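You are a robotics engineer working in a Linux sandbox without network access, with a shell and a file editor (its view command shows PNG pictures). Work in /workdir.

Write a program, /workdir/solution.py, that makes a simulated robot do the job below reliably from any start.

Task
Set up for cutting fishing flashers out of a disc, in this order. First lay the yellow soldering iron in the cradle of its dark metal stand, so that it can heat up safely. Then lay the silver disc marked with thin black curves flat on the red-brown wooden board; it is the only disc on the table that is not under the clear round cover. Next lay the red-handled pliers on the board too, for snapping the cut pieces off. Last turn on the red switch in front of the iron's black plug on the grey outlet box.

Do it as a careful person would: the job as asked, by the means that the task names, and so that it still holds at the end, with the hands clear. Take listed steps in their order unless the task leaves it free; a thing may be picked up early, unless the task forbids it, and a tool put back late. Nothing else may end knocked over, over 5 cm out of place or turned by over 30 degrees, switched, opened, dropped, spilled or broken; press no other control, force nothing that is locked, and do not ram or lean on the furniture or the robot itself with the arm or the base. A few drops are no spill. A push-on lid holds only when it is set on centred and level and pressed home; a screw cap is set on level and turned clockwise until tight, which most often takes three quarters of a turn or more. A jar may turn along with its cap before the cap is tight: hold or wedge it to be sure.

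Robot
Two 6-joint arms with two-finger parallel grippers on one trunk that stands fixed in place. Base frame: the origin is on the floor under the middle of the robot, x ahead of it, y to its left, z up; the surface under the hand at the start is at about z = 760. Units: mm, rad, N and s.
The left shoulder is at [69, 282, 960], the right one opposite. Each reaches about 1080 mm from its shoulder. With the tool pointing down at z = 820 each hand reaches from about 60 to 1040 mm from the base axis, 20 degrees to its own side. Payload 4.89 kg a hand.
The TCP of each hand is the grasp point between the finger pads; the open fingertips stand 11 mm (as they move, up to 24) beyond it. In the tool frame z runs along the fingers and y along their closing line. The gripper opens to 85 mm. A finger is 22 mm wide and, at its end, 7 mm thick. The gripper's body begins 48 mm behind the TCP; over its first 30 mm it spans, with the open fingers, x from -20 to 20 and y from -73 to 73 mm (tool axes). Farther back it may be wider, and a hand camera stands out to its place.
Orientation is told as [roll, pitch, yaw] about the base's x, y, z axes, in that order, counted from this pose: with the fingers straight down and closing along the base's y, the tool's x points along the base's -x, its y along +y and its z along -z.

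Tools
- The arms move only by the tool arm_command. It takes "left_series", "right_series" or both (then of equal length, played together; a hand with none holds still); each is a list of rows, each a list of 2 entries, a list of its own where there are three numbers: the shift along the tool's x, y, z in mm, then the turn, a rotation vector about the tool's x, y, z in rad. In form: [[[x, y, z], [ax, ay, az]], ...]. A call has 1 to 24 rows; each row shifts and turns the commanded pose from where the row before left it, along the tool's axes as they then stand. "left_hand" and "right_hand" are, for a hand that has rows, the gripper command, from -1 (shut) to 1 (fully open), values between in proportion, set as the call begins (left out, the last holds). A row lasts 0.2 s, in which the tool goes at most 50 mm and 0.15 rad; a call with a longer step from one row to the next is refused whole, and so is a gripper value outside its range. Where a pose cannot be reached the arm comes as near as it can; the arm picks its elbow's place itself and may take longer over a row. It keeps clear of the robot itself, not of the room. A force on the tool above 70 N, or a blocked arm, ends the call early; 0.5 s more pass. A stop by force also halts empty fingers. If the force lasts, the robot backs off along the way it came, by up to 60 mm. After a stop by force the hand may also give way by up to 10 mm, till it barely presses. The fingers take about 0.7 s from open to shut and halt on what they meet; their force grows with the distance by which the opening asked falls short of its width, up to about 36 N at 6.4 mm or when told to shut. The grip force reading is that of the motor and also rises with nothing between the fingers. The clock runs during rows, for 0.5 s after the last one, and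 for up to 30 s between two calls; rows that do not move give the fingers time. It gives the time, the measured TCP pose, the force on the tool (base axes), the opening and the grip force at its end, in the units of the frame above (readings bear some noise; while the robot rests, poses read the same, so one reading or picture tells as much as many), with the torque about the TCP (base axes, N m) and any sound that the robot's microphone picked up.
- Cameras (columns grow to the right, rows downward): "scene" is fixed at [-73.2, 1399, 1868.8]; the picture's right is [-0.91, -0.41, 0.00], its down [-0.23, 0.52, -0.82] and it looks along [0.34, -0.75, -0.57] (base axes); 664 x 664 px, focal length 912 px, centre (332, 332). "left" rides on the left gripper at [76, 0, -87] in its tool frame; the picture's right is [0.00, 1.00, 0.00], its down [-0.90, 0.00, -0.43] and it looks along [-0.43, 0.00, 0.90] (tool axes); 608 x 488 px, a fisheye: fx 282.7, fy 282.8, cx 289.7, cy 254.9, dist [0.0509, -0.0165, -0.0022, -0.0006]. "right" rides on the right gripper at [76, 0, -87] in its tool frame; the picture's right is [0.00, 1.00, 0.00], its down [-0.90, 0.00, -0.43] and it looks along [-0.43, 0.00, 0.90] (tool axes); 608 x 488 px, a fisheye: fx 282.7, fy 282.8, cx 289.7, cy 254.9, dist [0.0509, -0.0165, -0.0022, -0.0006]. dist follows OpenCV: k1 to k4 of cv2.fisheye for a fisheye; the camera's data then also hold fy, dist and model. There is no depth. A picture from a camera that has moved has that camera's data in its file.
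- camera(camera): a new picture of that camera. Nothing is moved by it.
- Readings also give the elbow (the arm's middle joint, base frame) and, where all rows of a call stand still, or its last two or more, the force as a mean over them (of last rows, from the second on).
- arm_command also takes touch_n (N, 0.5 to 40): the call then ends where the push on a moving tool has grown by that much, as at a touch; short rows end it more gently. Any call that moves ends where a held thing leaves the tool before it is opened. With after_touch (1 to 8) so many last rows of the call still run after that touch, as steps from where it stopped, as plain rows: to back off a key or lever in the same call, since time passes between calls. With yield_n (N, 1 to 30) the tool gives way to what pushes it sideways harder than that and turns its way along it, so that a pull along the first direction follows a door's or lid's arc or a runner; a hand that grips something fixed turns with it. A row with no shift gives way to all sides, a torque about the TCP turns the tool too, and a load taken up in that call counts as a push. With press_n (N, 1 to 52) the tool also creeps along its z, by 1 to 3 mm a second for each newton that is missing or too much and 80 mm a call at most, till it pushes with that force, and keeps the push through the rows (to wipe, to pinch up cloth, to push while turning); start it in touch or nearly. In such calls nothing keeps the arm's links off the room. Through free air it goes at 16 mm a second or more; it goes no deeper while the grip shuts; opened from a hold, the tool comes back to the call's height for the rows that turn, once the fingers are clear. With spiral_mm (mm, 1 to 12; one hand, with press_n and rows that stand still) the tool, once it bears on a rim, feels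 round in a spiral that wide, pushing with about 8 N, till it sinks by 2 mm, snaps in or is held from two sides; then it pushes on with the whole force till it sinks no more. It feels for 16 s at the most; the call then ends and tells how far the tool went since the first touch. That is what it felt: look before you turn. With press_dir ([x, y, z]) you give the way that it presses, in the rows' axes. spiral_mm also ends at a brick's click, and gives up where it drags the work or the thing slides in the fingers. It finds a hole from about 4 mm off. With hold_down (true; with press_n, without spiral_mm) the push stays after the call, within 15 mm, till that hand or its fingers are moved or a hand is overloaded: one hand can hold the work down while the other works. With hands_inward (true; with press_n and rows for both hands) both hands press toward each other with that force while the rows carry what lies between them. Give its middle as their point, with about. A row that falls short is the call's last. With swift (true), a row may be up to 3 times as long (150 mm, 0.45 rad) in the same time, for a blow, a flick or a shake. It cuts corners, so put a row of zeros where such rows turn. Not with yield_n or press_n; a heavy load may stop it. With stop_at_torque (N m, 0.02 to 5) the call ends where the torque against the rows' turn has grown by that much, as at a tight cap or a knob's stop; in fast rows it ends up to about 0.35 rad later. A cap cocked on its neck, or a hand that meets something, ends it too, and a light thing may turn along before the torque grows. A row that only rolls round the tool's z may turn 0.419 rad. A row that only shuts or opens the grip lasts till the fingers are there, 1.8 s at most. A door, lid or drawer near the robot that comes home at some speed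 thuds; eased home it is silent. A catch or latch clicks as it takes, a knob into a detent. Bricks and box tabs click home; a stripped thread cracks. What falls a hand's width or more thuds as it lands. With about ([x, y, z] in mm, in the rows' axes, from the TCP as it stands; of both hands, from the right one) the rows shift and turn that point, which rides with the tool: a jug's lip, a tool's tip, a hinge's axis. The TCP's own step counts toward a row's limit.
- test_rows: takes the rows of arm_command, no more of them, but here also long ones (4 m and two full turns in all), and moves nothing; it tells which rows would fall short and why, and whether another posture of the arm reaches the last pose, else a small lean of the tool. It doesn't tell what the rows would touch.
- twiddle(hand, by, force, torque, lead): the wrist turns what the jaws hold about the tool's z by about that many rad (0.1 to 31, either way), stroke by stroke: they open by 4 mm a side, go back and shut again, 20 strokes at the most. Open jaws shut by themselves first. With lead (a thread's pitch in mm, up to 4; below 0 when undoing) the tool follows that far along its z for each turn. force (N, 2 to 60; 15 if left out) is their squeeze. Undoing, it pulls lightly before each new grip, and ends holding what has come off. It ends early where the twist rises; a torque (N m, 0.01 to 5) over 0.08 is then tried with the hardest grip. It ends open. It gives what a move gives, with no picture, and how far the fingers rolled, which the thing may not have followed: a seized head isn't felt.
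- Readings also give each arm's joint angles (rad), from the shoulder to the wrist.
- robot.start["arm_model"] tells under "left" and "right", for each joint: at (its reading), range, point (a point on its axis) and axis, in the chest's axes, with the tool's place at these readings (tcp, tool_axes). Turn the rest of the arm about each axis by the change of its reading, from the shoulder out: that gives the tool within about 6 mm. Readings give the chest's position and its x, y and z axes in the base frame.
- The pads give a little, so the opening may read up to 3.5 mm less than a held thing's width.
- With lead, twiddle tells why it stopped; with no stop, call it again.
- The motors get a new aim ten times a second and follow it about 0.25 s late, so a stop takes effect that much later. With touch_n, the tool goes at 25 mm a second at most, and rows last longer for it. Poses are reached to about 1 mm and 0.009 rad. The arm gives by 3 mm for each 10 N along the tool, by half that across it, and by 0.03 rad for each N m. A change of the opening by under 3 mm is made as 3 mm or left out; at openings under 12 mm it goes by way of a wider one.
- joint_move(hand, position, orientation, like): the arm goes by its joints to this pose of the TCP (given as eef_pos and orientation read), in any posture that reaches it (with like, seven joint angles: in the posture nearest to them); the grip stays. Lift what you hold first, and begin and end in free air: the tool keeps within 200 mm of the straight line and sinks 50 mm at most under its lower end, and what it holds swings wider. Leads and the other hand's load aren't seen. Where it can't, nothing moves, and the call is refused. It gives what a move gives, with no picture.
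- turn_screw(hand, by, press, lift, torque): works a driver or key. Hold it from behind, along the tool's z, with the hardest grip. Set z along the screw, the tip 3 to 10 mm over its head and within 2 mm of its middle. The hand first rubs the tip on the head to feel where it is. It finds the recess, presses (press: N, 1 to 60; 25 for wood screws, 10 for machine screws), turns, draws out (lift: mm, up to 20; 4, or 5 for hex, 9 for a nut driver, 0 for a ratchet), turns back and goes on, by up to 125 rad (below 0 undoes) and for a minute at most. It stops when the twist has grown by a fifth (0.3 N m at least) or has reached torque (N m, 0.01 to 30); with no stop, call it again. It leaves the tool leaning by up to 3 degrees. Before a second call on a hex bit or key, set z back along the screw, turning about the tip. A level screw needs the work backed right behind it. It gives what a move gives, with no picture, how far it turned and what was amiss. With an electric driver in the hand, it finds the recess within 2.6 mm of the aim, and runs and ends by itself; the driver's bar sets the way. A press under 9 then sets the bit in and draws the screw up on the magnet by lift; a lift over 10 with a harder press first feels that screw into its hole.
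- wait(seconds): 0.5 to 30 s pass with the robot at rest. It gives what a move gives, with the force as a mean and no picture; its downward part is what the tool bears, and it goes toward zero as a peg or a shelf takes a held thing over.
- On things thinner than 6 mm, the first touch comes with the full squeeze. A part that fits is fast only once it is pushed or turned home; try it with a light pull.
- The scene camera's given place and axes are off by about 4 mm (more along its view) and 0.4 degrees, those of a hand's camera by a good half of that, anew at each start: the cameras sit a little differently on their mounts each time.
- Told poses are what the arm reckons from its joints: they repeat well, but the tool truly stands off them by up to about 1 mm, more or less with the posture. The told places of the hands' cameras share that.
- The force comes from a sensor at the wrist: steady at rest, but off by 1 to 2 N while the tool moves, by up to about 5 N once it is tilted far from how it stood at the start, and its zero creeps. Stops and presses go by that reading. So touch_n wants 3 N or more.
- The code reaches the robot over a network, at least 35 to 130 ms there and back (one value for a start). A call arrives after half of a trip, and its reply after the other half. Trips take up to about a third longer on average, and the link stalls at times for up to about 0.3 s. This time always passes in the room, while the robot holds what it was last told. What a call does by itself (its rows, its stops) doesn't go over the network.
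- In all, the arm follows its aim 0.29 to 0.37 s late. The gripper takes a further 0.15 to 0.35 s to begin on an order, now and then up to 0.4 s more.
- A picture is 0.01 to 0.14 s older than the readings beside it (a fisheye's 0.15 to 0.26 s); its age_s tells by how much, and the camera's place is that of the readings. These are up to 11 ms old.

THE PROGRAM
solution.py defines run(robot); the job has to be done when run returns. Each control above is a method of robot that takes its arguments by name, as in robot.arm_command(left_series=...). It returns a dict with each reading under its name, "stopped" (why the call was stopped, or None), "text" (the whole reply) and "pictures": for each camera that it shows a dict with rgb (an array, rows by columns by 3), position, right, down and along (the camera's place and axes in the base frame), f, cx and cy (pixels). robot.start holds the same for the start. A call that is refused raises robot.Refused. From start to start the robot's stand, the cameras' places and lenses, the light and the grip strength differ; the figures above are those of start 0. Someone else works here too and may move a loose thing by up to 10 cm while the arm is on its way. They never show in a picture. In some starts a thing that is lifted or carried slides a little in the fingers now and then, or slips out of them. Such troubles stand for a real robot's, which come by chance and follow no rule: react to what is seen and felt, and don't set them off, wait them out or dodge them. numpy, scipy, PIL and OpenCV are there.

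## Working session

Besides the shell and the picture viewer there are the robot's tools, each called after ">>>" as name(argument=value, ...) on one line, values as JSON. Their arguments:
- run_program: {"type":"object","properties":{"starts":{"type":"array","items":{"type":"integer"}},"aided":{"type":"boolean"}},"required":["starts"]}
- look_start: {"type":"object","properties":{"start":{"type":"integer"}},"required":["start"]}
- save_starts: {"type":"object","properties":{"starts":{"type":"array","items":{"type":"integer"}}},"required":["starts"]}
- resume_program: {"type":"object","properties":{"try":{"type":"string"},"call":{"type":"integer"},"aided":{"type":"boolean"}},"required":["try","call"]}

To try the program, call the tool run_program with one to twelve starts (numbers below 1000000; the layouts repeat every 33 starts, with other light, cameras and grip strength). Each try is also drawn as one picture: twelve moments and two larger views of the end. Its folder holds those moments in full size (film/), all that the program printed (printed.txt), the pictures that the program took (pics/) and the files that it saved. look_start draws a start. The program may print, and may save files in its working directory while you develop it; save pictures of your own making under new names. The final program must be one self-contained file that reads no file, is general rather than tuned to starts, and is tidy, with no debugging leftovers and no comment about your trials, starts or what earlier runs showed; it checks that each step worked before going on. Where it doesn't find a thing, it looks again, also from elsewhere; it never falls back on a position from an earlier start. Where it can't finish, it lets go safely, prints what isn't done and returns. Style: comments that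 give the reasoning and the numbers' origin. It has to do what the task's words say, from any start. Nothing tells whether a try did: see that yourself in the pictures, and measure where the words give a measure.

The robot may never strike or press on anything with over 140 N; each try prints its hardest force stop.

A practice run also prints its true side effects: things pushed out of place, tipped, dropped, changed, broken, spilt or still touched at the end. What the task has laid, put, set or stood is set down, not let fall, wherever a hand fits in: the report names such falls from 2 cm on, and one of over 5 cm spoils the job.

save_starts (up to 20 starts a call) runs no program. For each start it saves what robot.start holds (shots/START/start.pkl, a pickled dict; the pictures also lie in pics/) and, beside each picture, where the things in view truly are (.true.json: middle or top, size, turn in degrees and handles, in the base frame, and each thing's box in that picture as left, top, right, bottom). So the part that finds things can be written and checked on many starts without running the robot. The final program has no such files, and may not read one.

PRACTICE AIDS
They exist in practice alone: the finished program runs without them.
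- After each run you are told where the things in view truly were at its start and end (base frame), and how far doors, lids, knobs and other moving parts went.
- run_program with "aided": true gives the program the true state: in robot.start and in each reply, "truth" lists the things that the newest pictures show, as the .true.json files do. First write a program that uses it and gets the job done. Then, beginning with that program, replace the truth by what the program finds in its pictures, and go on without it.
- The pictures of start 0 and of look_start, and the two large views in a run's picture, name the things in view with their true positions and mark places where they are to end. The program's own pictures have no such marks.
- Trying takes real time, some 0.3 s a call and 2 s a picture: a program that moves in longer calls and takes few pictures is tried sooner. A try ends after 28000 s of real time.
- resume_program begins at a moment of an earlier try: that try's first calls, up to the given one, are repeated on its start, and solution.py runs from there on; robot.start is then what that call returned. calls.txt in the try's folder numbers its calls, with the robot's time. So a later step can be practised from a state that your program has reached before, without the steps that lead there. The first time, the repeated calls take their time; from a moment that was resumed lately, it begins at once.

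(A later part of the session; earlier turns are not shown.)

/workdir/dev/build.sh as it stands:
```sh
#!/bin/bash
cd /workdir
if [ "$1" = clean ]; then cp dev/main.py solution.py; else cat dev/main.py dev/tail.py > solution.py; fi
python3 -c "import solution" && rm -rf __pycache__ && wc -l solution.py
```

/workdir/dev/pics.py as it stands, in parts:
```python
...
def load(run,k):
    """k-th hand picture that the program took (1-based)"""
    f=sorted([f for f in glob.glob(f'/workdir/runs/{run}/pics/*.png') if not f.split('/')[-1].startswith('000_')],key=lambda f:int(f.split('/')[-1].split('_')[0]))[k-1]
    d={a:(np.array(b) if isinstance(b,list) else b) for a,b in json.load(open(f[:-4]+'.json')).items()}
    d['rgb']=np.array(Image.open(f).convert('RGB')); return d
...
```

```bash
cd /workdir && ls runs | tail -14; d=$(ls -d runs/032*114* | head -1); ls $d; cat $d/printed.txt | head -20; ls shots | head -30; python3 - <<'E'
import json,glob
for f in sorted(glob.glob('/workdir/shots/*/pics/*scene*.true.json'))[:10]:
    t=json.load(open(f))
    items=t if isinstance(t,list) else t.get('things',t)
    out=[]
    for it in items:
        s=json.dumps(it)
        if 'pliers' in s[:80] or 'board' in s[:80]:
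            out.append(s[:150])
    print(f.split('/')[3],out)
E
```

```text
031_start98
031_start99
032_start109
032_start110
032_start111
032_start112
032_start113
032_start114
032_start115
032_start116
032_start117
032_start118
032_start119
032_start120
calls.txt
film
film.png
pics
printed.txt
solution.py
Setback while trying to lay the pliers on the board: it slipped out of the fingers.
Setback while trying to lay the pliers on the board: it slipped out of the fingers.
Setback while trying to lay the pliers on the board: it slipped out of the fingers.
Setback while trying to lay the pliers on the board: it slipped out of the fingers.
Setback while trying to lay the pliers on the board: it slipped out of the fingers.
All done.
0
1
10
11
12
13
14
15
16
17
18
19
2
20
21
22
23
24
25
26
27
28
29
3
30
31
32
33
34
35
0 ['{"name": "teak board", "centre": [700.0, 335.0, 766.0], "size": [400.0, 300.0, 12.0], "yaw": -90.0, "tilt": 0, "foot_top_z": [760.0, 772.0], "box": [5', '{"name": "pliers", "centre": [623.0, -393.0, 768.0], "size": [173.0, 40.0, 16.0], "yaw": -72.0, "tilt": 1, "foot_top_z": [758.0, 777.0], "handles": [[']
1 ['{"name": "teak board", "centre": [650.0, 335.0, 766.0], "size": [400.0, 300.0, 12.0], "yaw": -90.0, "tilt": 0, "foot_top_z": [760.0, 772.0], "box": [0', '{"name": "pliers", "centre": [573.0, -393.0, 768.0], "size": [173.0, 40.0, 16.0], "yaw": -72.0, "tilt": 1, "foot_top_z": [758.0, 777.0], "handles": [[']
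10 ['{"name": "teak board", "centre": [700.0, 335.0, 766.0], "size": [400.0, 300.0, 12.0], "yaw": -90.0, "tilt": 0, "foot_top_z": [760.0, 772.0], "box": [2', '{"name": "pliers", "centre": [623.0, -393.0, 768.0], "size": [173.0, 40.0, 16.0], "yaw": -72.0, "tilt": 1, "foot_top_z": [758.0, 777.0], "handles": [[']
11 ['{"name": "teak board", "centre": [650.0, 335.0, 766.0], "size": [400.0, 300.0, 12.0], "yaw": -90.0, "tilt": 0, "foot_top_z": [760.0, 772.0], "box": [0', '{"name": "pliers", "centre": [573.0, -393.0, 768.0], "size": [173.0, 40.0, 16.0], "yaw": -72.0, "tilt": 1, "foot_top_z": [758.0, 777.0], "handles": [[']
12 ['{"name": "teak board", "centre": [750.0, 235.0, 766.0], "size": [400.0, 300.0, 12.0], "yaw": -90.0, "tilt": 0, "foot_top_z": [760.0, 772.0], "box": [0', '{"name": "pliers", "centre": [673.0, -493.0, 768.0], "size": [173.0, 40.0, 16.0], "yaw": -72.0, "tilt": 1, "foot_top_z": [758.0, 777.0], "handles": [[']
13 ['{"name": "teak board", "centre": [800.0, 285.0, 766.0], "size": [400.0, 300.0, 12.0], "yaw": -90.0, "tilt": 0, "foot_top_z": [760.0, 772.0], "box": [7', '{"name": "pliers", "centre": [723.0, -443.0, 768.0], "size": [173.0, 40.0, 16.0], "yaw": -72.0, "tilt": 1, "foot_top_z": [758.0, 777.0], "handles": [[']
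14 ['{"name": "teak board", "centre": [750.0, 285.0, 766.0], "size": [400.0, 300.0, 12.0], "yaw": -90.0, "tilt": 0, "foot_top_z": [760.0, 772.0], "box": [7', '{"name": "pliers", "centre": [673.0, -443.0, 768.0], "size": [173.0, 40.0, 16.0], "yaw": -72.0, "tilt": 1, "foot_top_z": [758.0, 777.0], "handles": [[']
15 ['{"name": "teak board", "centre": [700.0, 435.0, 766.0], "size": [400.0, 300.0, 12.0], "yaw": -90.0, "tilt": 0, "foot_top_z": [760.0, 772.0], "box": [5', '{"name": "pliers", "centre": [623.0, -293.0, 768.0], "size": [173.0, 40.0, 16.0], "yaw": -72.0, "tilt": 1, "foot_top_z": [758.0, 777.0], "handles": [[']
16 ['{"name": "teak board", "centre": [700.0, 285.0, 766.0], "size": [400.0, 300.0, 12.0], "yaw": -90.0, "tilt": 0, "foot_top_z": [760.0, 772.0], "box": [1', '{"name": "pliers", "centre": [623.0, -443.0, 768.0], "size": [173.0, 40.0, 16.0], "yaw": -72.0, "tilt": 1, "foot_top_z": [758.0, 777.0], "handles": [[']
17 ['{"name": "teak board", "centre": [750.0, 385.0, 766.0], "size": [400.0, 300.0, 12.0], "yaw": -90.0, "tilt": 0, "foot_top_z": [760.0, 772.0], "box": [6', '{"name": "pliers", "centre": [673.0, -343.0, 768.0], "size": [173.0, 40.0, 16.0], "yaw": -72.0, "tilt": 1, "foot_top_z": [758.0, 777.0], "handles": [[']
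```

```bash
cd /workdir && sed -i 's|^ATTEMPTS = 12 .*|ATTEMPTS = 12  # for each step; every slip costs one, and the pliers have a long way to go|' dev/main.py && cp dev/main.py dev/main_v7.py && dev/build.sh clean && sed -n 29,33p solution.py && grep -nE "open\(|truth|pickle|imwrite|start [0-9]" solution.py
```

```text
940 solution.py
UP = np.array([0.0, 0.0, 1.0])
CLEAR = TABLE + 160  # a TCP this high passes over the tallest thing in the work area, the plug's cord
ATTEMPTS = 12  # for each step; every slip costs one, and the pliers have a long way to go
# Camera x, y (toward the arm's own side) and pitch: the far and the near part of the arm's half
# of the table; failing those, the table's middle and its outer end.
```

>>> run_program(starts=[121,122,123,124,125,126,127,128,129,130,131,132])

```text
start 121: the program ran to its end; ended at 231 s after 114 calls; force stops 0; side effects: none; picture: runs/033_start121/film.png
truly, at the start (base frame, mm): soldering iron middle [712.0, 203.0, 782.0], turned -90.0 degrees; iron stand cradle top [500.0, 90.0, 784.0], turned -90.0 degrees; marked disc middle [410.0, 370.0, 847.0], turned -90.0 degrees; teak board middle [700.0, 435.0, 766.0], turned -90.0 degrees; pliers middle [623.0, -293.0, 768.0], turned -72.0 degrees; first outlet switch middle [751.0, -147.0, 802.0], turned to -14.0 degrees (shut -14.0, open 14.0); brass wool middle [605.0, -115.0, 785.0], turned -70.0 degrees; tip cleaner pot middle [605.0, -115.0, 779.0], turned -70.0 degrees; bead jar lid middle [410.0, 370.0, 839.0], turned -90.0 degrees; second outlet switch middle [751.0, -250.0, 802.0], turned to -14.0 degrees (shut -14.0, open 14.0); dusty carbon filter middle [919.0, 410.0, 854.0], turned -90.0 degrees; bead jar middle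 [410.0, 370.0, 801.0], turned -90.0 degrees; iron stand middle [500.0, 100.0, 787.0], turned -90.0 degrees; fume fan switch middle [960.0, 370.0, 916.0], turned to -14.0 degrees (shut -14.0, open 14.0); soldering iron plug middle [825.0, -147.0, 827.0], turned -90.0 degrees; fume fan middle [948.0, 410.0, 835.0], turned -90.0 degrees
truly, at the end (base frame, mm): soldering iron middle [500.0, 78.0, 800.0], turned -90.0 degrees; iron stand cradle top [500.0, 90.0, 784.0], turned -90.0 degrees; marked disc middle [665.0, 505.0, 773.0], turned -75.0 degrees; teak board middle [700.0, 435.0, 766.0], turned -90.0 degrees; pliers middle [644.0, 340.0, 780.0], turned -135.0 degrees; first outlet switch middle [753.0, -147.0, 802.0], turned to 14.0 degrees (shut -14.0, open 14.0); bead jar lid middle [410.0, 370.0, 839.0], turned -90.0 degrees; bead jar middle [410.0, 370.0, 801.0], turned -90.0 degrees; rinse bowl middle [676.0, -770.0, 901.0], turned -90.0 degrees; third outlet switch middle [751.0, -353.0, 802.0], turned to -14.0 degrees (shut -14.0, open 14.0); steel dish middle [615.0, 750.0, 771.0], turned -87.0 degrees; pierced flasher leaf middle [616.0, 750.0, 765.0], turned -85.0 degrees
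truly, parts that move: first outlet switch turns from -14 (shut) to 14 (open) degrees: -14 at the start, -14 to 14 on the way, 14 at the end; second outlet switch turns from -14 (shut) to 14 (open) degrees: -14 at the start, -14 to -14 on the way, -14 at the end; fume fan switch turns from -14 (shut) to 14 (open) degrees: -14 at the start, -14 to -14 on the way, -14 at the end; third outlet switch turns from -14 (shut) to 14 (open) degrees: -14 at the start, -14 to -14 on the way, -14 at the end
All done.

start 122: the program ran to its end; ended at 228 s after 116 calls; force stops 0; side effects: none; picture: runs/033_start122/film.png
truly, at the start (base frame, mm): soldering iron middle [712.0, 53.0, 782.0], turned -90.0 degrees; iron stand cradle top [500.0, -60.0, 784.0], turned -90.0 degrees; marked disc middle [410.0, 220.0, 847.0], turned -90.0 degrees; teak board middle [700.0, 285.0, 766.0], turned -90.0 degrees; pliers middle [623.0, -443.0, 768.0], turned -72.0 degrees; first outlet switch middle [751.0, -297.0, 802.0], turned to -14.0 degrees (shut -14.0, open 14.0); brass wool middle [605.0, -265.0, 785.0], turned -70.0 degrees; bead jar lid middle [410.0, 220.0, 839.0], turned -90.0 degrees; tip cleaner pot middle [605.0, -265.0, 779.0], turned -70.0 degrees; soldering iron plug middle [825.0, -297.0, 827.0], turned -90.0 degrees; second outlet switch middle [751.0, -400.0, 802.0], turned to -14.0 degrees (shut -14.0, open 14.0); fume fan plug middle [825.0, -400.0, 827.0], turned -90.0 degrees; iron stand middle [500.0, -50.0, 787.0], turned -90.0 degrees; third outlet switch middle [751.0, -503.0, 802.0], turned to -14.0 degrees (shut -14.0, open 14.0); soldering iron cord middle [893.0, -162.0, 784.0]; fume fan cord middle [995.0, -203.0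, 789.0]
truly, at the end (base frame, mm): soldering iron middle [500.0, -69.0, 801.0], turned -90.0 degrees; iron stand cradle top [500.0, -60.0, 784.0], turned -90.0 degrees; marked disc middle [667.0, 355.0, 773.0], turned -75.0 degrees; teak board middle [700.0, 285.0, 766.0], turned -90.0 degrees; pliers middle [650.0, 193.0, 780.0], turned -135.0 degrees; first outlet switch middle [753.0, -297.0, 802.0], turned to 14.0 degrees (shut -14.0, open 14.0); bead jar lid middle [410.0, 220.0, 839.0], turned -90.0 degrees; bead jar middle [410.0, 220.0, 801.0], turned -90.0 degrees; steel dish middle [615.0, 600.0, 771.0], turned -87.0 degrees; pierced flasher leaf middle [616.0, 600.0, 765.0], turned -85.0 degrees; brass wool middle [605.0, -265.0, 785.0], turned -70.0 degrees; red scrap tray middle [420.0, 750.0, 771.0], turned -90.0 degrees; tip cleaner pot middle [605.0, -265.0, 779.0], turned -70.0 degrees; third outlet switch middle [751.0, -503.0, 802.0], turned to -14.0 degrees (shut -14.0, open 14.0); second outlet switch middle [751.0, -400.0, 802.0], turned to -14.0 degrees (shut -14.0, open 14.0); rough flasher leaf middle [615.0, 734.0, 761.0], turned -70.0 degrees
truly, parts that move: first outlet switch turns from -14 (shut) to 14 (open) degrees: -14 at the start, -14 to 14 on the way, 14 at the end; second outlet switch turns from -14 (shut) to 14 (open) degrees: -14 at the start, -14 to -14 on the way, -14 at the end; third outlet switch turns from -14 (shut) to 14 (open) degrees: -14 at the start, -14 to -14 on the way, -14 at the end; fume fan switch turns from -14 (shut) to 14 (open) degrees: -14 at the start, -14 to -14 on the way, -14 at the end
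All done.

start 123: the program ran to its end; ended at 234 s after 114 calls; force stops 0; side effects: none; picture: runs/033_start123/film.png
truly, at the start (base frame, mm): soldering iron middle [762.0, 153.0, 782.0], turned -90.0 degrees; iron stand cradle top [550.0, 40.0, 784.0], turned -90.0 degrees; marked disc middle [460.0, 320.0, 847.0], turned -90.0 degrees; teak board middle [750.0, 385.0, 766.0], turned -90.0 degrees; pliers middle [673.0, -343.0, 768.0], turned -72.0 degrees; first outlet switch middle [801.0, -197.0, 802.0], turned to -14.0 degrees (shut -14.0, open 14.0); brass wool middle [655.0, -165.0, 785.0], turned -70.0 degrees; tip cleaner pot middle [655.0, -165.0, 779.0], turned -70.0 degrees; iron stand middle [550.0, 50.0, 787.0], turned -90.0 degrees; bead jar lid middle [460.0, 320.0, 839.0], turned -90.0 degrees; bead jar middle [460.0, 320.0, 801.0], turned -90.0 degrees; second outlet switch middle [801.0, -300.0, 802.0], turned to -14.0 degrees (shut -14.0, open 14.0); soldering iron plug middle [875.0, -197.0, 827.0], turned -90.0 degrees; dusty carbon filter middle [969.0, 360.0, 854.0], turned -90.0 degrees; fume fan switch middle [1010.0, 320.0, 916.0], turned to -14.0 degrees (shut -14.0, open 14.0); fume fan middle [998.0, 360.0, 835.0], turned -90.0 degrees
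truly, at the end (base frame, mm): soldering iron middle [550.0, 31.0, 801.0], turned -90.0 degrees; iron stand cradle top [550.0, 40.0, 784.0], turned -90.0 degrees; marked disc middle [716.0, 459.0, 773.0], turned -75.0 degrees; teak board middle [750.0, 385.0, 766.0], turned -90.0 degrees; pliers middle [698.0, 296.0, 780.0], turned -135.0 degrees; first outlet switch middle [803.0, -197.0, 802.0], turned to 14.0 degrees (shut -14.0, open 14.0); bead jar middle [460.0, 320.0, 801.0], turned -90.0 degrees; steel dish middle [665.0, 700.0, 771.0], turned -87.0 degrees; pierced flasher leaf middle [666.0, 700.0, 765.0], turned -85.0 degrees
truly, parts that move: first outlet switch turns from -14 (shut) to 14 (open) degrees: -14 at the start, -14 to 14 on the way, 14 at the end; second outlet switch turns from -14 (shut) to 14 (open) degrees: -14 at the start, -14 to -14 on the way, -14 at the end; fume fan switch turns from -14 (shut) to 14 (open) degrees: -14 at the start, -14 to -14 on the way, -14 at the end; right tackle box latch turns from 0 (shut) to 80 (open) degrees: -0 at the start, -0 to -0 on the way, -0 at the end; third outlet switch turns from -14 (shut) to 14 (open) degrees: -14 at the start, -14 to -14 on the way, -14 at the end
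All done.

start 124: the program ran to its end; ended at 229 s after 113 calls; force stops 0; side effects: none; picture: runs/033_start124/film.png
truly, at the start (base frame, mm): soldering iron middle [712.0, 153.0, 782.0], turned -90.0 degrees; iron stand cradle top [500.0, 40.0, 784.0], turned -90.0 degrees; marked disc middle [410.0, 320.0, 847.0], turned -90.0 degrees; teak board middle [700.0, 385.0, 766.0], turned -90.0 degrees; pliers middle [623.0, -343.0, 768.0], turned -72.0 degrees; first outlet switch middle [751.0, -197.0, 802.0], turned to -14.0 degrees (shut -14.0, open 14.0); brass wool middle [605.0, -165.0, 785.0], turned -70.0 degrees; tip cleaner pot middle [605.0, -165.0, 779.0], turned -70.0 degrees; bead jar lid middle [410.0, 320.0, 839.0], turned -90.0 degrees; iron stand middle [500.0, 50.0, 787.0], turned -90.0 degrees; bead jar middle [410.0, 320.0, 801.0], turned -90.0 degrees; soldering iron plug middle [825.0, -197.0, 827.0], turned -90.0 degrees; second outlet switch middle [751.0, -300.0, 802.0], turned to -14.0 degrees (shut -14.0, open 14.0); fume fan plug middle [825.0, -300.0, 827.0], turned -90.0 degrees; fume fan switch middle [960.0, 320.0, 916.0], turned to -14.0 degrees (shut -14.0, open 14.0); dusty carbon filter middle [919.0, 360.0, 854.0], turned -90.0 degrees
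truly, at the end (base frame, mm): soldering iron middle [500.0, 30.0, 800.0], turned -90.0 degrees; iron stand cradle top [500.0, 40.0, 784.0], turned -90.0 degrees; marked disc middle [667.0, 460.0, 773.0], turned -75.0 degrees; teak board middle [700.0, 385.0, 766.0], turned -90.0 degrees; pliers middle [644.0, 294.0, 780.0], turned -135.0 degrees; bead jar lid middle [410.0, 320.0, 839.0], turned -90.0 degrees; bead jar middle [410.0, 320.0, 801.0], turned -90.0 degrees; steel dish middle [615.0, 700.0, 771.0], turned -87.0 degrees; pierced flasher leaf middle [616.0, 700.0, 765.0], turned -85.0 degrees; third outlet switch middle [751.0, -403.0, 802.0], turned to -14.0 degrees (shut -14.0, open 14.0)
truly, parts that move: first outlet switch turns from -14 (shut) to 14 (open) degrees: -14 at the start, -14 to 14 on the way, 14 at the end; second outlet switch turns from -14 (shut) to 14 (open) degrees: -14 at the start, -14 to -14 on the way, -14 at the end; fume fan switch turns from -14 (shut) to 14 (open) degrees: -14 at the start, -14 to -14 on the way, -14 at the end; third outlet switch turns from -14 (shut) to 14 (open) degrees: -14 at the start, -14 to -14 on the way, -14 at the end; right tackle box latch turns from 0 (shut) to 80 (open) degrees: -0 at the start, -0 to -0 on the way, -0 at the end
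All done.

start 125: the program ran to its end; ended at 226 s after 113 calls; force stops 0; side effects: none; picture: runs/033_start125/film.png
truly, at the start (base frame, mm): soldering iron middle [762.0, 103.0, 782.0], turned -90.0 degrees; iron stand cradle top [550.0, -10.0, 784.0], turned -90.0 degrees; marked disc middle [460.0, 270.0, 847.0], turned -90.0 degrees; teak board middle [750.0, 335.0, 766.0], turned -90.0 degrees; pliers middle [673.0, -393.0, 768.0], turned -72.0 degrees; first outlet switch middle [801.0, -247.0, 802.0], turned to -14.0 degrees (shut -14.0, open 14.0); bead jar lid middle [460.0, 270.0, 839.0], turned -90.0 degrees; brass wool middle [655.0, -215.0, 785.0], turned -70.0 degrees; second outlet switch middle [801.0, -350.0, 802.0], turned to -14.0 degrees (shut -14.0, open 14.0); tip cleaner pot middle [655.0, -215.0, 779.0], turned -70.0 degrees; bead jar middle [460.0, 270.0, 801.0], turned -90.0 degrees; fume fan plug middle [875.0, -350.0, 827.0], turned -90.0 degrees; third outlet switch middle [801.0, -453.0, 802.0], turned to -14.0 degrees (shut -14.0, open 14.0); soldering iron plug middle [875.0, -247.0, 827.0], turned -90.0 degrees; iron stand middle [550.0, 0.0, 787.0], turned -90.0 degrees; soldering iron cord middle [943.0, -112.0, 784.0]
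truly, at the end (base frame, mm): soldering iron middle [550.0, -22.0, 800.0], turned -90.0 degrees; iron stand cradle top [550.0, -10.0, 784.0], turned -90.0 degrees; marked disc middle [714.0, 410.0, 773.0], turned -75.0 degrees; teak board middle [750.0, 335.0, 766.0], turned -90.0 degrees; pliers middle [692.0, 243.0, 780.0], turned -135.0 degrees; first outlet switch middle [803.0, -247.0, 802.0], turned to 14.0 degrees (shut -14.0, open 14.0); bead jar lid middle [460.0, 270.0, 839.0], turned -90.0 degrees; bead jar middle [460.0, 270.0, 801.0], turned -90.0 degrees; steel dish middle [665.0, 650.0, 771.0], turned -87.0 degrees; pierced flasher leaf middle [666.0, 650.0, 765.0], turned -85.0 degrees; spoilt leaf middle [453.0, 800.0, 765.0], turned -82.0 degrees; red scrap tray middle [470.0, 800.0, 771.0], turned -90.0 degrees; spoilt leaf middle [489.0, 800.0, 765.0], turned 103.0 degrees; brass wool middle [655.0, -215.0, 785.0], turned -70.0 degrees; tip cleaner pot middle [655.0, -215.0, 779.0], turned -70.0 degrees
truly, parts that move: first outlet switch turns from -14 (shut) to 14 (open) degrees: -14 at the start, -14 to 14 on the way, 14 at the end; second outlet switch turns from -14 (shut) to 14 (open) degrees: -14 at the start, -14 to -14 on the way, -14 at the end; third outlet switch turns from -14 (shut) to 14 (open) degrees: -14 at the start, -14 to -14 on the way, -14 at the end; fume fan switch turns from -14 (shut) to 14 (open) degrees: -14 at the start, -14 to -14 on the way, -14 at the end
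All done.

start 126: the program ran to its end; ended at 230 s after 113 calls; force stops 0; side effects: none; picture: runs/033_start126/film.png
truly, at the start (base frame, mm): soldering iron middle [712.0, 53.0, 782.0], turned -90.0 degrees; iron stand cradle top [500.0, -60.0, 784.0], turned -90.0 degrees; marked disc middle [410.0, 220.0, 847.0], turned -90.0 degrees; teak board middle [700.0, 285.0, 766.0], turned -90.0 degrees; pliers middle [623.0, -443.0, 768.0], turned -72.0 degrees; first outlet switch middle [751.0, -297.0, 802.0], turned to -14.0 degrees (shut -14.0, open 14.0); dusty carbon filter middle [919.0, 260.0, 854.0], turned -90.0 degrees; fume fan switch middle [960.0, 220.0, 916.0], turned to -14.0 degrees (shut -14.0, open 14.0); brass wool middle [605.0, -265.0, 785.0], turned -70.0 degrees; tip cleaner pot middle [605.0, -265.0, 779.0], turned -70.0 degrees; fume fan middle [948.0, 260.0, 835.0], turned -90.0 degrees; soldering iron plug middle [825.0, -297.0, 827.0], turned -90.0 degrees; bead jar lid middle [410.0, 220.0, 839.0], turned -90.0 degrees; second outlet switch middle [751.0, -400.0, 802.0], turned to -14.0 degrees (shut -14.0, open 14.0); fume fan plug middle [825.0, -400.0, 827.0], turned -90.0 degrees; bead jar middle [410.0, 220.0, 801.0], turned -90.0 degrees
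truly, at the end (base frame, mm): soldering iron middle [500.0, -68.0, 801.0], turned -90.0 degrees; iron stand cradle top [500.0, -60.0, 784.0], turned -90.0 degrees; marked disc middle [667.0, 356.0, 773.0], turned -75.0 degrees; teak board middle [700.0, 285.0, 766.0], turned -90.0 degrees; pliers middle [650.0, 192.0, 780.0], turned -135.0 degrees; first outlet switch middle [753.0, -297.0, 802.0], turned to 14.0 degrees (shut -14.0, open 14.0); bead jar lid middle [410.0, 220.0, 839.0], turned -90.0 degrees; bead jar middle [410.0, 220.0, 801.0], turned -90.0 degrees; steel dish middle [615.0, 600.0, 771.0], turned -87.0 degrees; pierced flasher leaf middle [616.0, 600.0, 765.0], turned -85.0 degrees; brass wool middle [605.0, -265.0, 785.0], turned -70.0 degrees; red scrap tray middle [420.0, 750.0, 771.0], turned -90.0 degrees; spoilt leaf middle [403.0, 750.0, 765.0], turned -82.0 degrees; spoilt leaf middle [439.0, 750.0, 765.0], turned 103.0 degrees; tip cleaner pot middle [605.0, -265.0, 779.0], turned -70.0 degrees; third outlet switch middle [751.0, -503.0, 802.0], turned to -14.0 degrees (shut -14.0, open 14.0)
truly, parts that move: first outlet switch turns from -14 (shut) to 14 (open) degrees: -14 at the start, -14 to 14 on the way, 14 at the end; fume fan switch turns from -14 (shut) to 14 (open) degrees: -14 at the start, -14 to -14 on the way, -14 at the end; second outlet switch turns from -14 (shut) to 14 (open) degrees: -14 at the start, -14 to -14 on the way, -14 at the end; third outlet switch turns from -14 (shut) to 14 (open) degrees: -14 at the start, -14 to -14 on the way, -14 at the end; right tackle box latch turns from 0 (shut) to 80 (open) degrees: -0 at the start, -0 to -0 on the way, -0 at the end
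All done.

start 127: the program ran to its end; ended at 231 s after 116 calls; force stops 0; side effects: none; picture: runs/033_start127/film.png
truly, at the start (base frame, mm): soldering iron middle [762.0, 153.0, 782.0], turned -90.0 degrees; iron stand cradle top [550.0, 40.0, 784.0], turned -90.0 degrees; marked disc middle [460.0, 320.0, 847.0], turned -90.0 degrees; teak board middle [750.0, 385.0, 766.0], turned -90.0 degrees; pliers middle [673.0, -343.0, 768.0], turned -72.0 degrees; first outlet switch middle [801.0, -197.0, 802.0], turned to -14.0 degrees (shut -14.0, open 14.0); bead jar lid middle [460.0, 320.0, 839.0], turned -90.0 degrees; bead jar middle [460.0, 320.0, 801.0], turned -90.0 degrees; brass wool middle [655.0, -165.0, 785.0], turned -70.0 degrees; tip cleaner pot middle [655.0, -165.0, 779.0], turned -70.0 degrees; iron stand middle [550.0, 50.0, 787.0], turned -90.0 degrees; second outlet switch middle [801.0, -300.0, 802.0], turned to -14.0 degrees (shut -14.0, open 14.0); soldering iron plug middle [875.0, -197.0, 827.0], turned -90.0 degrees; dusty carbon filter middle [969.0, 360.0, 854.0], turned -90.0 degrees; fume fan switch middle [1010.0, 320.0, 916.0], turned to -14.0 degrees (shut -14.0, open 14.0); fume fan plug middle [875.0, -300.0, 827.0], turned -90.0 degrees
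truly, at the end (base frame, mm): soldering iron middle [550.0, 33.0, 801.0], turned -90.0 degrees; iron stand cradle top [550.0, 40.0, 784.0], turned -90.0 degrees; marked disc middle [720.0, 460.0, 773.0], turned -75.0 degrees; teak board middle [750.0, 385.0, 766.0], turned -90.0 degrees; pliers middle [692.0, 298.0, 780.0], turned -135.0 degrees; first outlet switch middle [803.0, -197.0, 802.0], turned to 14.0 degrees (shut -14.0, open 14.0); bead jar lid middle [460.0, 320.0, 839.0], turned -90.0 degrees; bead jar middle [460.0, 320.0, 801.0], turned -90.0 degrees; steel dish middle [665.0, 700.0, 771.0], turned -87.0 degrees; pierced flasher leaf middle [666.0, 700.0, 765.0], turned -85.0 degrees
truly, parts that move: first outlet switch turns from -14 (shut) to 14 (open) degrees: -14 at the start, -14 to 14 on the way, 14 at the end; second outlet switch turns from -14 (shut) to 14 (open) degrees: -14 at the start, -14 to -14 on the way, -14 at the end; fume fan switch turns from -14 (shut) to 14 (open) degrees: -14 at the start, -14 to -14 on the way, -14 at the end; right tackle box latch turns from 0 (shut) to 80 (open) degrees: -0 at the start, -0 to -0 on the way, -0 at the end; third outlet switch turns from -14 (shut) to 14 (open) degrees: -14 at the start, -14 to -14 on the way, -14 at the end
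All done.

start 128: the program ran to its end; ended at 358 s after 170 calls; force stops 0; side effects: none; picture: runs/033_start128/film.png
truly, at the start (base frame, mm): soldering iron middle [712.0, 153.0, 782.0], turned -90.0 degrees; iron stand cradle top [500.0, 40.0, 784.0], turned -90.0 degrees; marked disc middle [410.0, 320.0, 847.0], turned -90.0 degrees; teak board middle [700.0, 385.0, 766.0], turned -90.0 degrees; pliers middle [623.0, -343.0, 768.0], turned -72.0 degrees; first outlet switch middle [751.0, -197.0, 802.0], turned to -14.0 degrees (shut -14.0, open 14.0); brass wool middle [605.0, -165.0, 785.0], turned -70.0 degrees; dusty carbon filter middle [919.0, 360.0, 854.0], turned -90.0 degrees; tip cleaner pot middle [605.0, -165.0, 779.0], turned -70.0 degrees; bead jar lid middle [410.0, 320.0, 839.0], turned -90.0 degrees; fume fan middle [948.0, 360.0, 835.0], turned -90.0 degrees; bead jar middle [410.0, 320.0, 801.0], turned -90.0 degrees; iron stand middle [500.0, 50.0, 787.0], turned -90.0 degrees; soldering iron plug middle [825.0, -197.0, 827.0], turned -90.0 degrees; spindle cover middle [765.0, 685.0, 788.0], turned -90.0 degrees; second outlet switch middle [751.0, -300.0, 802.0], turned to -14.0 degrees (shut -14.0, open 14.0)
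truly, at the end (base frame, mm): soldering iron middle [500.0, 34.0, 801.0], turned -90.0 degrees; iron stand cradle top [500.0, 40.0, 784.0], turned -90.0 degrees; marked disc middle [667.0, 454.0, 773.0], turned -76.0 degrees; teak board middle [700.0, 385.0, 766.0], turned -90.0 degrees; pliers middle [650.0, 293.0, 780.0], turned -135.0 degrees; bead jar middle [410.0, 320.0, 801.0], turned -90.0 degrees; steel dish middle [615.0, 700.0, 771.0], turned -87.0 degrees; pierced flasher leaf middle [616.0, 700.0, 765.0], turned -85.0 degrees; third outlet switch middle [751.0, -403.0, 802.0], turned to -14.0 degrees (shut -14.0, open 14.0)
truly, parts that move: first outlet switch turns from -14 (shut) to 14 (open) degrees: -14 at the start, -14 to 14 on the way, 14 at the end; second outlet switch turns from -14 (shut) to 14 (open) degrees: -14 at the start, -14 to -14 on the way, -14 at the end; third outlet switch turns from -14 (shut) to 14 (open) degrees: -14 at the start, -14 to -14 on the way, -14 at the end; fume fan switch turns from -14 (shut) to 14 (open) degrees: -14 at the start, -14 to -14 on the way, -14 at the end; right tackle box latch turns from 0 (shut) to 80 (open) degrees: -0 at the start, -0 to -0 on the way, -0 at the end
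Setback while trying to lay the pliers on the board: it slipped out of the fingers.
All done.

start 129: the program ran to its end; ended at 231 s after 113 calls; force stops 0; side effects: none; picture: runs/033_start129/film.png
truly, at the start (base frame, mm): soldering iron middle [762.0, 103.0, 782.0], turned -90.0 degrees; iron stand cradle top [550.0, -10.0, 784.0], turned -90.0 degrees; marked disc middle [460.0, 270.0, 847.0], turned -90.0 degrees; teak board middle [750.0, 335.0, 766.0], turned -90.0 degrees; pliers middle [673.0, -393.0, 768.0], turned -72.0 degrees; first outlet switch middle [801.0, -247.0, 802.0], turned to -14.0 degrees (shut -14.0, open 14.0); brass wool middle [655.0, -215.0, 785.0], turned -70.0 degrees; bead jar lid middle [460.0, 270.0, 839.0], turned -90.0 degrees; second outlet switch middle [801.0, -350.0, 802.0], turned to -14.0 degrees (shut -14.0, open 14.0); tip cleaner pot middle [655.0, -215.0, 779.0], turned -70.0 degrees; fume fan plug middle [875.0, -350.0, 827.0], turned -90.0 degrees; soldering iron plug middle [875.0, -247.0, 827.0], turned -90.0 degrees; third outlet switch middle [801.0, -453.0, 802.0], turned to -14.0 degrees (shut -14.0, open 14.0); dusty carbon filter middle [969.0, 310.0, 854.0], turned -90.0 degrees; soldering iron cord middle [943.0, -112.0, 784.0]; iron stand middle [550.0, 0.0, 787.0], turned -90.0 degrees
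truly, at the end (base frame, mm): soldering iron middle [551.0, -15.0, 801.0], turned -90.0 degrees; iron stand cradle top [550.0, -10.0, 784.0], turned -90.0 degrees; marked disc middle [717.0, 401.0, 773.0], turned -75.0 degrees; teak board middle [750.0, 335.0, 766.0], turned -90.0 degrees; pliers middle [699.0, 247.0, 780.0], turned -135.0 degrees; first outlet switch middle [803.0, -247.0, 802.0], turned to 14.0 degrees (shut -14.0, open 14.0); bead jar lid middle [460.0, 270.0, 839.0], turned -90.0 degrees; bead jar middle [460.0, 270.0, 801.0], turned -90.0 degrees; steel dish middle [665.0, 650.0, 771.0], turned -87.0 degrees; pierced flasher leaf middle [666.0, 650.0, 765.0], turned -85.0 degrees; brass wool middle [655.0, -215.0, 785.0], turned -70.0 degrees; tip cleaner pot middle [655.0, -215.0, 779.0], turned -70.0 degrees
truly, parts that move: first outlet switch turns from -14 (shut) to 14 (open) degrees: -14 at the start, -14 to 14 on the way, 14 at the end; second outlet switch turns from -14 (shut) to 14 (open) degrees: -14 at the start, -14 to -14 on the way, -14 at the end; third outlet switch turns from -14 (shut) to 14 (open) degrees: -14 at the start, -14 to -14 on the way, -14 at the end; fume fan switch turns from -14 (shut) to 14 (open) degrees: -14 at the start, -14 to -14 on the way, -14 at the end; right tackle box latch turns from 0 (shut) to 80 (open) degrees: -0 at the start, -0 to -0 on the way, -0 at the end
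All done.

start 130: the program ran to its end; ended at 267 s after 141 calls; force stops 0; side effects: none; picture: runs/033_start130/film.png
truly, at the start (base frame, mm): soldering iron middle [712.0, 153.0, 782.0], turned -90.0 degrees; iron stand cradle top [500.0, 40.0, 784.0], turned -90.0 degrees; marked disc middle [410.0, 320.0, 847.0], turned -90.0 degrees; teak board middle [700.0, 385.0, 766.0], turned -90.0 degrees; pliers middle [623.0, -343.0, 768.0], turned -72.0 degrees; first outlet switch middle [751.0, -197.0, 802.0], turned to -14.0 degrees (shut -14.0, open 14.0); bead jar lid middle [410.0, 320.0, 839.0], turned -90.0 degrees; brass wool middle [605.0, -165.0, 785.0], turned -70.0 degrees; tip cleaner pot middle [605.0, -165.0, 779.0], turned -70.0 degrees; bead jar middle [410.0, 320.0, 801.0], turned -90.0 degrees; soldering iron plug middle [825.0, -197.0, 827.0], turned -90.0 degrees; second outlet switch middle [751.0, -300.0, 802.0], turned to -14.0 degrees (shut -14.0, open 14.0); fume fan plug middle [825.0, -300.0, 827.0], turned -90.0 degrees; iron stand middle [500.0, 50.0, 787.0], turned -90.0 degrees; third outlet switch middle [751.0, -403.0, 802.0], turned to -14.0 degrees (shut -14.0, open 14.0); dusty carbon filter middle [919.0, 360.0, 854.0], turned -90.0 degrees
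truly, at the end (base frame, mm): soldering iron middle [500.0, 31.0, 800.0], turned -90.0 degrees; iron stand cradle top [500.0, 40.0, 784.0], turned -90.0 degrees; marked disc middle [666.0, 457.0, 773.0], turned -75.0 degrees; teak board middle [700.0, 385.0, 766.0], turned -90.0 degrees; pliers middle [649.0, 291.0, 780.0], turned -135.0 degrees; bead jar lid middle [410.0, 320.0, 839.0], turned -90.0 degrees; bead jar middle [410.0, 320.0, 801.0], turned -90.0 degrees; steel dish middle [615.0, 700.0, 771.0], turned -87.0 degrees; pierced flasher leaf middle [616.0, 700.0, 765.0], turned -85.0 degrees; third outlet switch middle [751.0, -403.0, 802.0], turned to -14.0 degrees (shut -14.0, open 14.0)
truly, parts that move: first outlet switch turns from -14 (shut) to 14 (open) degrees: -14 at the start, -14 to 14 on the way, 14 at the end; second outlet switch turns from -14 (shut) to 14 (open) degrees: -14 at the start, -14 to -14 on the way, -14 at the end; third outlet switch turns from -14 (shut) to 14 (open) degrees: -14 at the start, -14 to -14 on the way, -14 at the end; fume fan switch turns from -14 (shut) to 14 (open) degrees: -14 at the start, -14 to -14 on the way, -14 at the end
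All done.

start 131: the program ran to its end; ended at 243 s after 115 calls; force stops 0; side effects: none; picture: runs/033_start131/film.png
truly, at the start (base frame, mm): soldering iron middle [762.0, 103.0, 782.0], turned -90.0 degrees; iron stand cradle top [550.0, -10.0, 784.0], turned -90.0 degrees; marked disc middle [460.0, 270.0, 847.0], turned -90.0 degrees; teak board middle [750.0, 335.0, 766.0], turned -90.0 degrees; pliers middle [673.0, -393.0, 768.0], turned -72.0 degrees; first outlet switch middle [801.0, -247.0, 802.0], turned to -14.0 degrees (shut -14.0, open 14.0); bead jar lid middle [460.0, 270.0, 839.0], turned -90.0 degrees; bead jar middle [460.0, 270.0, 801.0], turned -90.0 degrees; second outlet switch middle [801.0, -350.0, 802.0], turned to -14.0 degrees (shut -14.0, open 14.0); third outlet switch middle [801.0, -453.0, 802.0], turned to -14.0 degrees (shut -14.0, open 14.0); brass wool middle [655.0, -215.0, 785.0], turned -70.0 degrees; fume fan plug middle [875.0, -350.0, 827.0], turned -90.0 degrees; tip cleaner pot middle [655.0, -215.0, 779.0], turned -70.0 degrees; soldering iron plug middle [875.0, -247.0, 827.0], turned -90.0 degrees; iron stand middle [550.0, 0.0, 787.0], turned -90.0 degrees; dusty carbon filter middle [969.0, 310.0, 854.0], turned -90.0 degrees
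truly, at the end (base frame, mm): soldering iron middle [550.0, -18.0, 801.0], turned -90.0 degrees; iron stand cradle top [550.0, -10.0, 784.0], turned -90.0 degrees; marked disc middle [717.0, 407.0, 773.0], turned -74.0 degrees; teak board middle [750.0, 335.0, 766.0], turned -90.0 degrees; pliers middle [701.0, 246.0, 780.0], turned -135.0 degrees; first outlet switch middle [803.0, -247.0, 802.0], turned to 14.0 degrees (shut -14.0, open 14.0); bead jar lid middle [460.0, 270.0, 839.0], turned -90.0 degrees; bead jar middle [460.0, 270.0, 801.0], turned -90.0 degrees; steel dish middle [665.0, 650.0, 771.0], turned -87.0 degrees; pierced flasher leaf middle [666.0, 650.0, 765.0], turned -85.0 degrees; brass wool middle [655.0, -215.0, 785.0], turned -70.0 degrees; tip cleaner pot middle [655.0, -215.0, 779.0], turned -70.0 degrees
truly, parts that move: first outlet switch turns from -14 (shut) to 14 (open) degrees: -14 at the start, -14 to 14 on the way, 14 at the end; second outlet switch turns from -14 (shut) to 14 (open) degrees: -14 at the start, -14 to -14 on the way, -14 at the end; third outlet switch turns from -14 (shut) to 14 (open) degrees: -14 at the start, -14 to -14 on the way, -14 at the end; fume fan switch turns from -14 (shut) to 14 (open) degrees: -14 at the start, -14 to -14 on the way, -14 at the end
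All done.

start 132: the program ran to its end; ended at 232 s after 114 calls; force stops 0; side effects: none; picture: runs/033_start132/film.png
truly, at the start (base frame, mm): soldering iron middle [712.0, 103.0, 782.0], turned -90.0 degrees; iron stand cradle top [500.0, -10.0, 784.0], turned -90.0 degrees; marked disc middle [410.0, 270.0, 847.0], turned -90.0 degrees; teak board middle [700.0, 335.0, 766.0], turned -90.0 degrees; pliers middle [623.0, -393.0, 768.0], turned -72.0 degrees; first outlet switch middle [751.0, -247.0, 802.0], turned to -14.0 degrees (shut -14.0, open 14.0); dusty carbon filter middle [919.0, 310.0, 854.0], turned -90.0 degrees; fume fan switch middle [960.0, 270.0, 916.0], turned to -14.0 degrees (shut -14.0, open 14.0); soldering iron plug middle [825.0, -247.0, 827.0], turned -90.0 degrees; second outlet switch middle [751.0, -350.0, 802.0], turned to -14.0 degrees (shut -14.0, open 14.0); fume fan middle [948.0, 310.0, 835.0], turned -90.0 degrees; brass wool middle [605.0, -215.0, 785.0], turned -70.0 degrees; fume fan plug middle [825.0, -350.0, 827.0], turned -90.0 degrees; tip cleaner pot middle [605.0, -215.0, 779.0], turned -70.0 degrees; spindle cover middle [765.0, 635.0, 788.0], turned -90.0 degrees; third outlet switch middle [751.0, -453.0, 802.0], turned to -14.0 degrees (shut -14.0, open 14.0)
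truly, at the end (base frame, mm): soldering iron middle [500.0, -18.0, 801.0], turned -90.0 degrees; iron stand cradle top [500.0, -10.0, 784.0], turned -90.0 degrees; marked disc middle [667.0, 404.0, 773.0], turned -75.0 degrees; teak board middle [700.0, 335.0, 766.0], turned -90.0 degrees; pliers middle [651.0, 246.0, 780.0], turned -135.0 degrees; first outlet switch middle [753.0, -247.0, 802.0], turned to 14.0 degrees (shut -14.0, open 14.0); bead jar lid middle [410.0, 270.0, 839.0], turned -90.0 degrees; bead jar middle [410.0, 270.0, 801.0], turned -90.0 degrees; steel dish middle [615.0, 650.0, 771.0], turned -87.0 degrees; pierced flasher leaf middle [616.0, 650.0, 765.0], turned -85.0 degrees; third outlet switch middle [751.0, -453.0, 802.0], turned to -14.0 degrees (shut -14.0, open 14.0); brass wool middle [605.0, -215.0, 785.0], turned -70.0 degrees; tip cleaner pot middle [605.0, -215.0, 779.0], turned -70.0 degrees; second outlet switch middle [751.0, -350.0, 802.0], turned to -14.0 degrees (shut -14.0, open 14.0)
truly, parts that move: first outlet switch turns from -14 (shut) to 14 (open) degrees: -14 at the start, -14 to 14 on the way, 14 at the end; fume fan switch turns from -14 (shut) to 14 (open) degrees: -14 at the start, -14 to -14 on the way, -14 at the end; second outlet switch turns from -14 (shut) to 14 (open) degrees: -14 at the start, -14 to -14 on the way, -14 at the end; third outlet switch turns from -14 (shut) to 14 (open) degrees: -14 at the start, -14 to -14 on the way, -14 at the end
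All done.
```

```bash
cd /workdir && cmp solution.py runs/033_start130/solution.py && echo same; cut -c1-170 runs/033_start130/calls.txt | sed -n 1,141p | awk '{print}' | head -150
```

```text
same
1 2.5 s arm_command
2 4.2 s arm_command
3 4.2 s camera
4 6.0 s arm_command
5 6.1 s camera
6 7.2 s test_rows
7 9.1 s arm_command
8 9.2 s camera
9 13.8 s test_rows
10 16.7 s arm_command
11 16.7 s camera
12 26.4 s test_rows
13 28.3 s arm_command
14 28.4 s camera
15 29.1 s test_rows
16 32.2 s arm_command
17 33.5 s arm_command
18 33.5 s camera
19 37.5 s arm_command
20 37.5 s camera
21 39.1 s arm_command
22 40.8 s arm_command
23 43.7 s arm_command
24 43.7 s camera
25 45.4 s arm_command
26 47.1 s arm_command
27 49.5 s arm_command
28 50.9 s arm_command
29 52.8 s arm_command
30 52.9 s test_rows
31 56.1 s arm_command
32 56.2 s camera
33 56.9 s test_rows
34 59.7 s arm_command
35 59.8 s camera
36 62.7 s test_rows
37 64.8 s arm_command
38 64.8 s camera
39 65.5 s test_rows
40 67.2 s arm_command
41 70.5 s arm_command
42 72.3 s arm_command
43 72.4 s camera
44 76.1 s arm_command
45 76.2 s camera
46 78.1 s arm_command
47 79.6 s arm_command
48 81.5 s arm_command
49 84.4 s arm_command
50 86.5 s arm_command
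51 88.1 s arm_command
52 88.2 s camera
53 89.9 s arm_command
54 91.2 s arm_command
55 93.5 s arm_command
56 95.5 s arm_command
57 97.6 s arm_command
58 99.1 s arm_command
59 99.1 s test_rows
60 101.5 s arm_command
61 101.6 s camera
62 101.8 s test_rows
63 103.7 s arm_command
64 103.7 s camera
65 106.5 s arm_command
66 109.2 s arm_command
67 109.2 s camera
68 111.0 s arm_command
69 111.0 s camera
70 141.1 s test_rows
71 143.0 s arm_command
72 143.1 s camera
73 145.5 s test_rows
74 149.6 s arm_command
75 150.9 s arm_command
76 150.9 s camera
77 155.0 s arm_command
78 156.0 s arm_command
79 156.2 s camera
80 160.0 s arm_command
81 161.5 s arm_command
82 161.5 s test_rows
83 162.8 s arm_command
84 166.9 s arm_command
85 166.9 s camera
86 168.7 s test_rows
87 169.9 s arm_command
88 170.0 s camera
89 171.9 s test_rows
90 175.8 s arm_command
91 177.1 s arm_command
92 177.1 s camera
93 181.2 s arm_command
94 181.2 s camera
95 183.6 s arm_command
96 185.5 s arm_command
97 187.2 s arm_command
98 187.3 s test_rows
99 188.3 s arm_command
100 188.4 s camera
101 190.8 s test_rows
102 191.8 s arm_command
103 191.9 s camera
104 195.8 s arm_command
105 195.8 s camera
106 198.4 s arm_command
107 200.3 s arm_command
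108 202.5 s arm_command
109 206.6 s arm_command
110 209.6 s arm_command
111 209.7 s camera
112 211.3 s arm_command
113 212.9 s arm_command
114 215.7 s arm_command
115 216.9 s arm_command
116 218.8 s arm_command
117 223.5 s arm_command
118 223.5 s test_rows
119 226.2 s arm_command
120 226.2 s camera
121 228.9 s test_rows
122 231.2 s arm_command
123 231.3 s camera
124 232.2 s test_rows
125 235.1 s arm_command
126 235.1 s camera
127 237.7 s arm_command
128 242.9 s test_rows
129 245.8 s arm_command
130 245.8 s camera
131 248.2 s arm_command
132 249.5 s arm_command
133 253.2 s arm_command
134 254.2 s arm_command
135 255.3 s arm_command
136 256.4 s arm_command
137 257.4 s arm_command
138 258.9 s arm_command
139 262.6 s arm_command
140 264.2 s arm_command
141 267.3 s arm_command
```

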